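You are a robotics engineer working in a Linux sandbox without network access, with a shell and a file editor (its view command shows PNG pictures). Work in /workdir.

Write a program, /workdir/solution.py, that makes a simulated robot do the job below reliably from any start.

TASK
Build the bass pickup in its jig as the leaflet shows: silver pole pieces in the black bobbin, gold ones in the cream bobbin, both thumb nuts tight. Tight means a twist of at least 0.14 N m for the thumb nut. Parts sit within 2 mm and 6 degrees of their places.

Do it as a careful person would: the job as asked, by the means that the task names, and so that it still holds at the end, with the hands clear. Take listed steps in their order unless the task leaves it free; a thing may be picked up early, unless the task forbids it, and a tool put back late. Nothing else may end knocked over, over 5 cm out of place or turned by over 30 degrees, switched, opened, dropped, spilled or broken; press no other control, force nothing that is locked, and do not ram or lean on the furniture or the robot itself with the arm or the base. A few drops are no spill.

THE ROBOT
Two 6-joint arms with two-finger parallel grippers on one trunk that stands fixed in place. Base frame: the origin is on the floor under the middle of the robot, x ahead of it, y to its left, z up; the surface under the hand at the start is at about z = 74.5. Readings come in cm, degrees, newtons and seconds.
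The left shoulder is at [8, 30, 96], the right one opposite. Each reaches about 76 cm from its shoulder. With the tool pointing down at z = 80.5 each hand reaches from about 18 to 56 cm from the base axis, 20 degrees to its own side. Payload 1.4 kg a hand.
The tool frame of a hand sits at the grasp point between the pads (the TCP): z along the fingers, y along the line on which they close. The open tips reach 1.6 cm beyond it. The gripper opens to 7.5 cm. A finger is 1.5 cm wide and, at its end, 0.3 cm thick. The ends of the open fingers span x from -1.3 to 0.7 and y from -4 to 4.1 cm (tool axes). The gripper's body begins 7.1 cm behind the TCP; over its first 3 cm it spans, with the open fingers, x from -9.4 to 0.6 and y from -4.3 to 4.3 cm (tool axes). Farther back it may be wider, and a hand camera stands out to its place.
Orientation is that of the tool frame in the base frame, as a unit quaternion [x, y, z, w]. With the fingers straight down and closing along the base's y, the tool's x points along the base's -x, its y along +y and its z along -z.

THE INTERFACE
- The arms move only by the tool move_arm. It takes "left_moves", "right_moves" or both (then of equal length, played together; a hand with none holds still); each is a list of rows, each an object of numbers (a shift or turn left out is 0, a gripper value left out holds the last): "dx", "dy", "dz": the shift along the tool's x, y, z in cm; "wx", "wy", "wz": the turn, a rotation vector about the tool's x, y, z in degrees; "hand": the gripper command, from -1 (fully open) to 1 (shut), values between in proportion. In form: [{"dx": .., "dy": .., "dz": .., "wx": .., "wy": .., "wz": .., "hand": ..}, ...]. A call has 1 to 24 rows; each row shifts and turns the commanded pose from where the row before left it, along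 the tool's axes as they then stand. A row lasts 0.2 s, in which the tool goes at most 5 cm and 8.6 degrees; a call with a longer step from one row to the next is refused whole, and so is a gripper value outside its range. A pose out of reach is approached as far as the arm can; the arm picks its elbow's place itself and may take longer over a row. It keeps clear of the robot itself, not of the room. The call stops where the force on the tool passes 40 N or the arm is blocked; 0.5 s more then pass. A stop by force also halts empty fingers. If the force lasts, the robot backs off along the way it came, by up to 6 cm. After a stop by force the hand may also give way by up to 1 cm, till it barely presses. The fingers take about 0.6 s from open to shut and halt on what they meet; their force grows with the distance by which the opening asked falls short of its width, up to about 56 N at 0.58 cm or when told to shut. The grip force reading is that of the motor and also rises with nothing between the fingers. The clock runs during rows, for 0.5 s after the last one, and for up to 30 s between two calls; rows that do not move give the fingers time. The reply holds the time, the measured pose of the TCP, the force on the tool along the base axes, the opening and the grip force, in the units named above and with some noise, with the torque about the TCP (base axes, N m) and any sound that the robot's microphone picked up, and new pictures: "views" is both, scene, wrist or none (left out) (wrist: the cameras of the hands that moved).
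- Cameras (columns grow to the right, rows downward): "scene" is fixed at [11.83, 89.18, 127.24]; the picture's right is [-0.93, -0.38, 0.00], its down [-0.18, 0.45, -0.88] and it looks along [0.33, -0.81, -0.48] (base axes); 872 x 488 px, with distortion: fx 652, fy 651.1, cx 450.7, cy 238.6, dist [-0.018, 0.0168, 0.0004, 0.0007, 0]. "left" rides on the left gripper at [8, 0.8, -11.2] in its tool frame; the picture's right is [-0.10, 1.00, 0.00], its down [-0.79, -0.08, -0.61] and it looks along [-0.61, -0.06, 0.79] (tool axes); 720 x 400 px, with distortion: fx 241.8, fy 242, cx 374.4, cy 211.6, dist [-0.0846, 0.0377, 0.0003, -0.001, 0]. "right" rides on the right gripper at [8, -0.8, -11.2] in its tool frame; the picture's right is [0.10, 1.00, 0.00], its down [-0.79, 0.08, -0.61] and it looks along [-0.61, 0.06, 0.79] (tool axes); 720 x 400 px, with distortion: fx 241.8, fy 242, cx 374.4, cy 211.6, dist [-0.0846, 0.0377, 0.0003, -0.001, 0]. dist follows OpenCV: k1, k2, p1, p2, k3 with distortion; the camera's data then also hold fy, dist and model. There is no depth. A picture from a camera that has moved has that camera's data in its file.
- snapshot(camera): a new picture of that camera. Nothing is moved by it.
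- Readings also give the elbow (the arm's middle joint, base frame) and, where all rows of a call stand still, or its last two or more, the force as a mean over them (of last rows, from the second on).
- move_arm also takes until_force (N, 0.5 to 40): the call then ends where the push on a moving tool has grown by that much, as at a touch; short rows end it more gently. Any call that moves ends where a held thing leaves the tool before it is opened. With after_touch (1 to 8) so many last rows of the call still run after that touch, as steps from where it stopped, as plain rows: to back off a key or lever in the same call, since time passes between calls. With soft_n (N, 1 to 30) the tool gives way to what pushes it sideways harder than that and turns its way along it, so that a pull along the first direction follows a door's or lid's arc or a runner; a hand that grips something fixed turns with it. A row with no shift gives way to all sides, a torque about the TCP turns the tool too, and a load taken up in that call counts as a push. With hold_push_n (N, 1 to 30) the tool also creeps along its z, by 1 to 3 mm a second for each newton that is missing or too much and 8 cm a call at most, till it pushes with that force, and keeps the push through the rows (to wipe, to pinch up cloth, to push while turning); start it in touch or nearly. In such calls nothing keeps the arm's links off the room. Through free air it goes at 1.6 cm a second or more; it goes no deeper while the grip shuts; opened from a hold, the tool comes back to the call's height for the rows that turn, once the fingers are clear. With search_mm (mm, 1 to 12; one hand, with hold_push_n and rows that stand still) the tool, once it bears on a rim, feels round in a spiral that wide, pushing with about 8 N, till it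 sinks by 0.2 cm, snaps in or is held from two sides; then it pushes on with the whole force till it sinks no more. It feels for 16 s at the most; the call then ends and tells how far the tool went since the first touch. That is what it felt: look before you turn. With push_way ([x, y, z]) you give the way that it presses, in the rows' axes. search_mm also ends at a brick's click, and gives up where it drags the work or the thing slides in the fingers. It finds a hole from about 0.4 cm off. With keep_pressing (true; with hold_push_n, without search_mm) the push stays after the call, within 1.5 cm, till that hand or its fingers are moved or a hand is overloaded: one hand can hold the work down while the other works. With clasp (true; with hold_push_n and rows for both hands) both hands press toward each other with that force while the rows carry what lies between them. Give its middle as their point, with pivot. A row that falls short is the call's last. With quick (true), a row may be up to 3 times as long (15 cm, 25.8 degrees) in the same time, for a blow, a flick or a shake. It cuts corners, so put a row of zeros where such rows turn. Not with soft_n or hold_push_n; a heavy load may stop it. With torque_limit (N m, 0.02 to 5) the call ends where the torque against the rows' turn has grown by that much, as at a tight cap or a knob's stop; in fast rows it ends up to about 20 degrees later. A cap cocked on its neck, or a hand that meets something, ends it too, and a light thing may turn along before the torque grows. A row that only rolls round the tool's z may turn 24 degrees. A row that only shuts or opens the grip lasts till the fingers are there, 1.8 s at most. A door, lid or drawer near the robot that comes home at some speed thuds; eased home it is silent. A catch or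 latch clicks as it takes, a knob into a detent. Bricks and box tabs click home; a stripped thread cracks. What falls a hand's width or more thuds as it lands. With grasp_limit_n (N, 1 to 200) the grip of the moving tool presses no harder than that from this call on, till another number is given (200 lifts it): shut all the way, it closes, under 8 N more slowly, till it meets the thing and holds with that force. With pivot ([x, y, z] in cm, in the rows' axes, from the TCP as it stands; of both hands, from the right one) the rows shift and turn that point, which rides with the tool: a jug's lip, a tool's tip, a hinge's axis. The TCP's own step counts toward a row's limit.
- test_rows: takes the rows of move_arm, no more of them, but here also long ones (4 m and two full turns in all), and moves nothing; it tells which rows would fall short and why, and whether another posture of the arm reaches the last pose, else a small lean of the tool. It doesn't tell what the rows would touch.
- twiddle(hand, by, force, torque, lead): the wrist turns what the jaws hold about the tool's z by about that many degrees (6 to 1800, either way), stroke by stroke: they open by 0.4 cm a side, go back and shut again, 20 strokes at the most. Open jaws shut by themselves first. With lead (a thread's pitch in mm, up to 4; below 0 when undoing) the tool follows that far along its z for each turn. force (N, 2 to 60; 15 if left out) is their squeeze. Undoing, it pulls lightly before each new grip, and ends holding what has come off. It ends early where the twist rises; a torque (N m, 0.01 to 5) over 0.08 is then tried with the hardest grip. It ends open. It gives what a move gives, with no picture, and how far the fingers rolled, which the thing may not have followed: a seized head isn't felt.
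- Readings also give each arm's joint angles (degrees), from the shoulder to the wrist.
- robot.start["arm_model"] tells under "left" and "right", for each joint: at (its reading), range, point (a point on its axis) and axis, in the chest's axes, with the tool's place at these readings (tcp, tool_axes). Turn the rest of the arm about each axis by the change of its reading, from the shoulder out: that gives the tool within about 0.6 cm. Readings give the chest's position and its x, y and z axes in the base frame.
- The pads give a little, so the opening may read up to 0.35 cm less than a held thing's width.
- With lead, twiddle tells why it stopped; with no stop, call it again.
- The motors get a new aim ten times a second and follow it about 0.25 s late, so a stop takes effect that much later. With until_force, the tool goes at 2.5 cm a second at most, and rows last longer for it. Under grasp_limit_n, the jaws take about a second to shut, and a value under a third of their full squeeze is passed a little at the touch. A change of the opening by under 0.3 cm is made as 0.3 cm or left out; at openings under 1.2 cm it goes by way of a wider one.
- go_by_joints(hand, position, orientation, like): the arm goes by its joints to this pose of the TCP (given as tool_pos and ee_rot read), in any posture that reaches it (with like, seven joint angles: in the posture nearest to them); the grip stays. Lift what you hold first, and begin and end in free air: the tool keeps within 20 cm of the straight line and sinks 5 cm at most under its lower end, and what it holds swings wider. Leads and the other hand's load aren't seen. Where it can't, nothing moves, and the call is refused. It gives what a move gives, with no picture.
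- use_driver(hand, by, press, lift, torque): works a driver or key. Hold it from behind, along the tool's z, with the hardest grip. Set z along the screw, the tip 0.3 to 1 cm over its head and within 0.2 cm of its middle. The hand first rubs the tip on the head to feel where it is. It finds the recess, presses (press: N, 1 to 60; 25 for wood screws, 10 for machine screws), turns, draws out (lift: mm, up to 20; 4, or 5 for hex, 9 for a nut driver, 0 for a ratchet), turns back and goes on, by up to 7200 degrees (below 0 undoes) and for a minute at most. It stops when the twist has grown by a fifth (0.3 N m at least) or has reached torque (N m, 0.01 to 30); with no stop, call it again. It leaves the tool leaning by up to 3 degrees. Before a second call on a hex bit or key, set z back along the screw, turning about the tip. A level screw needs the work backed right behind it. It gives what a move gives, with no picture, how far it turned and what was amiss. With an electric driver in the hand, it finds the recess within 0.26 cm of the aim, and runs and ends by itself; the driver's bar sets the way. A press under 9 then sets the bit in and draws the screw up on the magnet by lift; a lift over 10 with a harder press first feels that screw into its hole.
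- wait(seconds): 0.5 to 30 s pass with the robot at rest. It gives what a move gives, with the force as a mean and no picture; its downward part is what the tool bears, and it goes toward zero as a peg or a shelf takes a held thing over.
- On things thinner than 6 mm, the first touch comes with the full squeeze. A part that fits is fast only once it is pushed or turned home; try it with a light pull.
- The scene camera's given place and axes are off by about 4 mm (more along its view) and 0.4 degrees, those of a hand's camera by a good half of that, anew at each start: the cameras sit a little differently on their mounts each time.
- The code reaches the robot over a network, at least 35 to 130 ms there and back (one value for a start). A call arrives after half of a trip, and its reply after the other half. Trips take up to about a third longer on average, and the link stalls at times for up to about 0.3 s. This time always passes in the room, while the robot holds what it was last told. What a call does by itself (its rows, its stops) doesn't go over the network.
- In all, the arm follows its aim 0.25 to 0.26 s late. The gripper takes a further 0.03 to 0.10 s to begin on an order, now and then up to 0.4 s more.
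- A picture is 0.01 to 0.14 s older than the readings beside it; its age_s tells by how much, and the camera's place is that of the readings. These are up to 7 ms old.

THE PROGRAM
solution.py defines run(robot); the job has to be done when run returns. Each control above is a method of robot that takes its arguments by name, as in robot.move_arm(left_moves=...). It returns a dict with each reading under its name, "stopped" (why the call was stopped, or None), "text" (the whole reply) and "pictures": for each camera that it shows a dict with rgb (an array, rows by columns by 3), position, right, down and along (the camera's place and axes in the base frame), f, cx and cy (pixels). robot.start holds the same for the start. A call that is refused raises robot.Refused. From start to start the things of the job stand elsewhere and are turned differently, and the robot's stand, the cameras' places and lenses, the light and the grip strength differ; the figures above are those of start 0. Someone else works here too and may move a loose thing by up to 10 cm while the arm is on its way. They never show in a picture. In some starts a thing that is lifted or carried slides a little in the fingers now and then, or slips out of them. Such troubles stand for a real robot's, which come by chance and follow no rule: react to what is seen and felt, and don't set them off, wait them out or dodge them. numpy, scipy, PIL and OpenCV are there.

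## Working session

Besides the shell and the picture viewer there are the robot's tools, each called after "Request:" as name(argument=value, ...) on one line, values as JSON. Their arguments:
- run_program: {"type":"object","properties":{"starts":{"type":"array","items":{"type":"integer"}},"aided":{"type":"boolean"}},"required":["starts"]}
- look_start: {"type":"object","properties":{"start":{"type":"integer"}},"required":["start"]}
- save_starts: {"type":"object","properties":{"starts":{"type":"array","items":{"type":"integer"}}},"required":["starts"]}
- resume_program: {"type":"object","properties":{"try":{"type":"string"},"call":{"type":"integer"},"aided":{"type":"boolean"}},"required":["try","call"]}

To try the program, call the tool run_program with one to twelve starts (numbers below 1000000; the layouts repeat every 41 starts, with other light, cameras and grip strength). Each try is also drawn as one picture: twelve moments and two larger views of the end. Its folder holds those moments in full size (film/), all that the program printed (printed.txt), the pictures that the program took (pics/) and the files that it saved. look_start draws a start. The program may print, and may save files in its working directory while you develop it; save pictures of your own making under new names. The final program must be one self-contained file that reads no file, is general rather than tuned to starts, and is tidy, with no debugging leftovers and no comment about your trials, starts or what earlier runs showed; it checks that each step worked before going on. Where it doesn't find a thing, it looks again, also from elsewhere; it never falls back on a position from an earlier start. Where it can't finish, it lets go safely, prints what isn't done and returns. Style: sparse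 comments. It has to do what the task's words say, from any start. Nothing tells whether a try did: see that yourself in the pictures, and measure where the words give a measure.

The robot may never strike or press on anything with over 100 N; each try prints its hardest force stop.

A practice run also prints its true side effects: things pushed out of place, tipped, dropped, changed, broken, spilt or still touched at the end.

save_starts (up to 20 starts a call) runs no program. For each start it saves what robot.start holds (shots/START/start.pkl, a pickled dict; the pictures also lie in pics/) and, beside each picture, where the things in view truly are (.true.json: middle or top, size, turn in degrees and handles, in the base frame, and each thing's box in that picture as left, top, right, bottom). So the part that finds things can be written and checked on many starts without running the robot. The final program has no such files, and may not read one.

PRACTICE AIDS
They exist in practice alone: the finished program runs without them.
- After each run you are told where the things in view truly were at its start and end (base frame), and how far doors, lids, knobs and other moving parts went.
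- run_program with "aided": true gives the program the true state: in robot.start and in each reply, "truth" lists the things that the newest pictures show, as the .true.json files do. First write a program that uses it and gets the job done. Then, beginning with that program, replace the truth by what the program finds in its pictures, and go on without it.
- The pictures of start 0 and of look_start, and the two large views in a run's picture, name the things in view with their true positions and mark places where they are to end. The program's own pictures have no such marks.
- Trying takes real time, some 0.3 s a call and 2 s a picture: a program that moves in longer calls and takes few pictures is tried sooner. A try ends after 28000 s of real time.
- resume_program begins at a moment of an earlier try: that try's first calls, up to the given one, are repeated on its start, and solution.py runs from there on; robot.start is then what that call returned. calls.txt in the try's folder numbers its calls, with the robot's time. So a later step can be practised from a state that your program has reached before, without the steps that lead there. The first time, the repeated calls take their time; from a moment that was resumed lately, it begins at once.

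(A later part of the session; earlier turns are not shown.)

View /workdir/tmp/ends093.png

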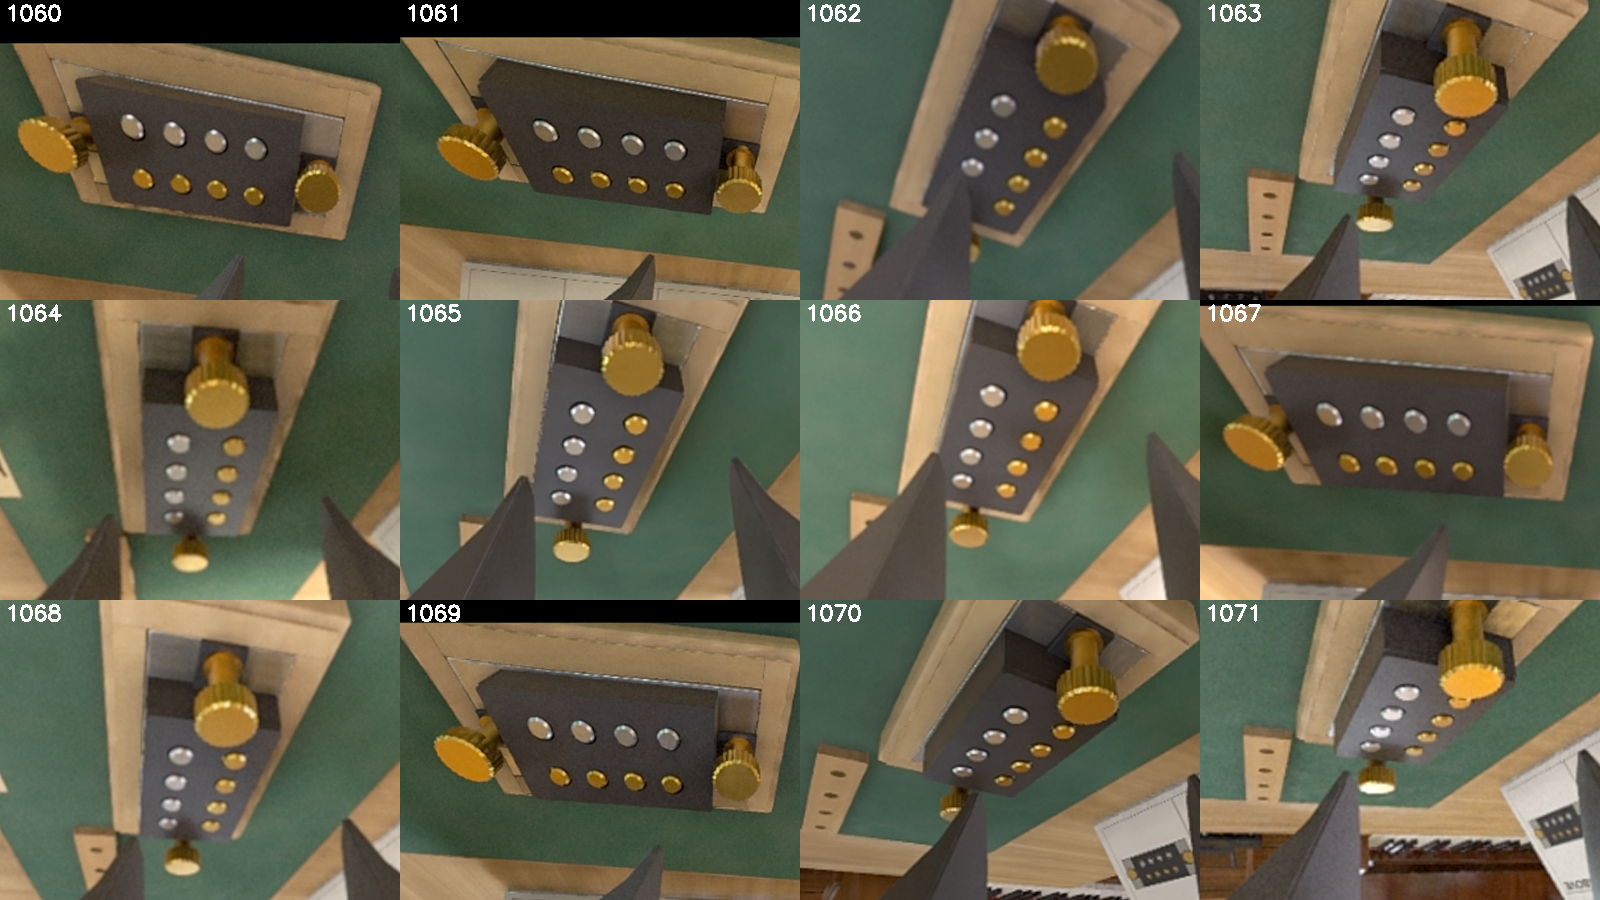

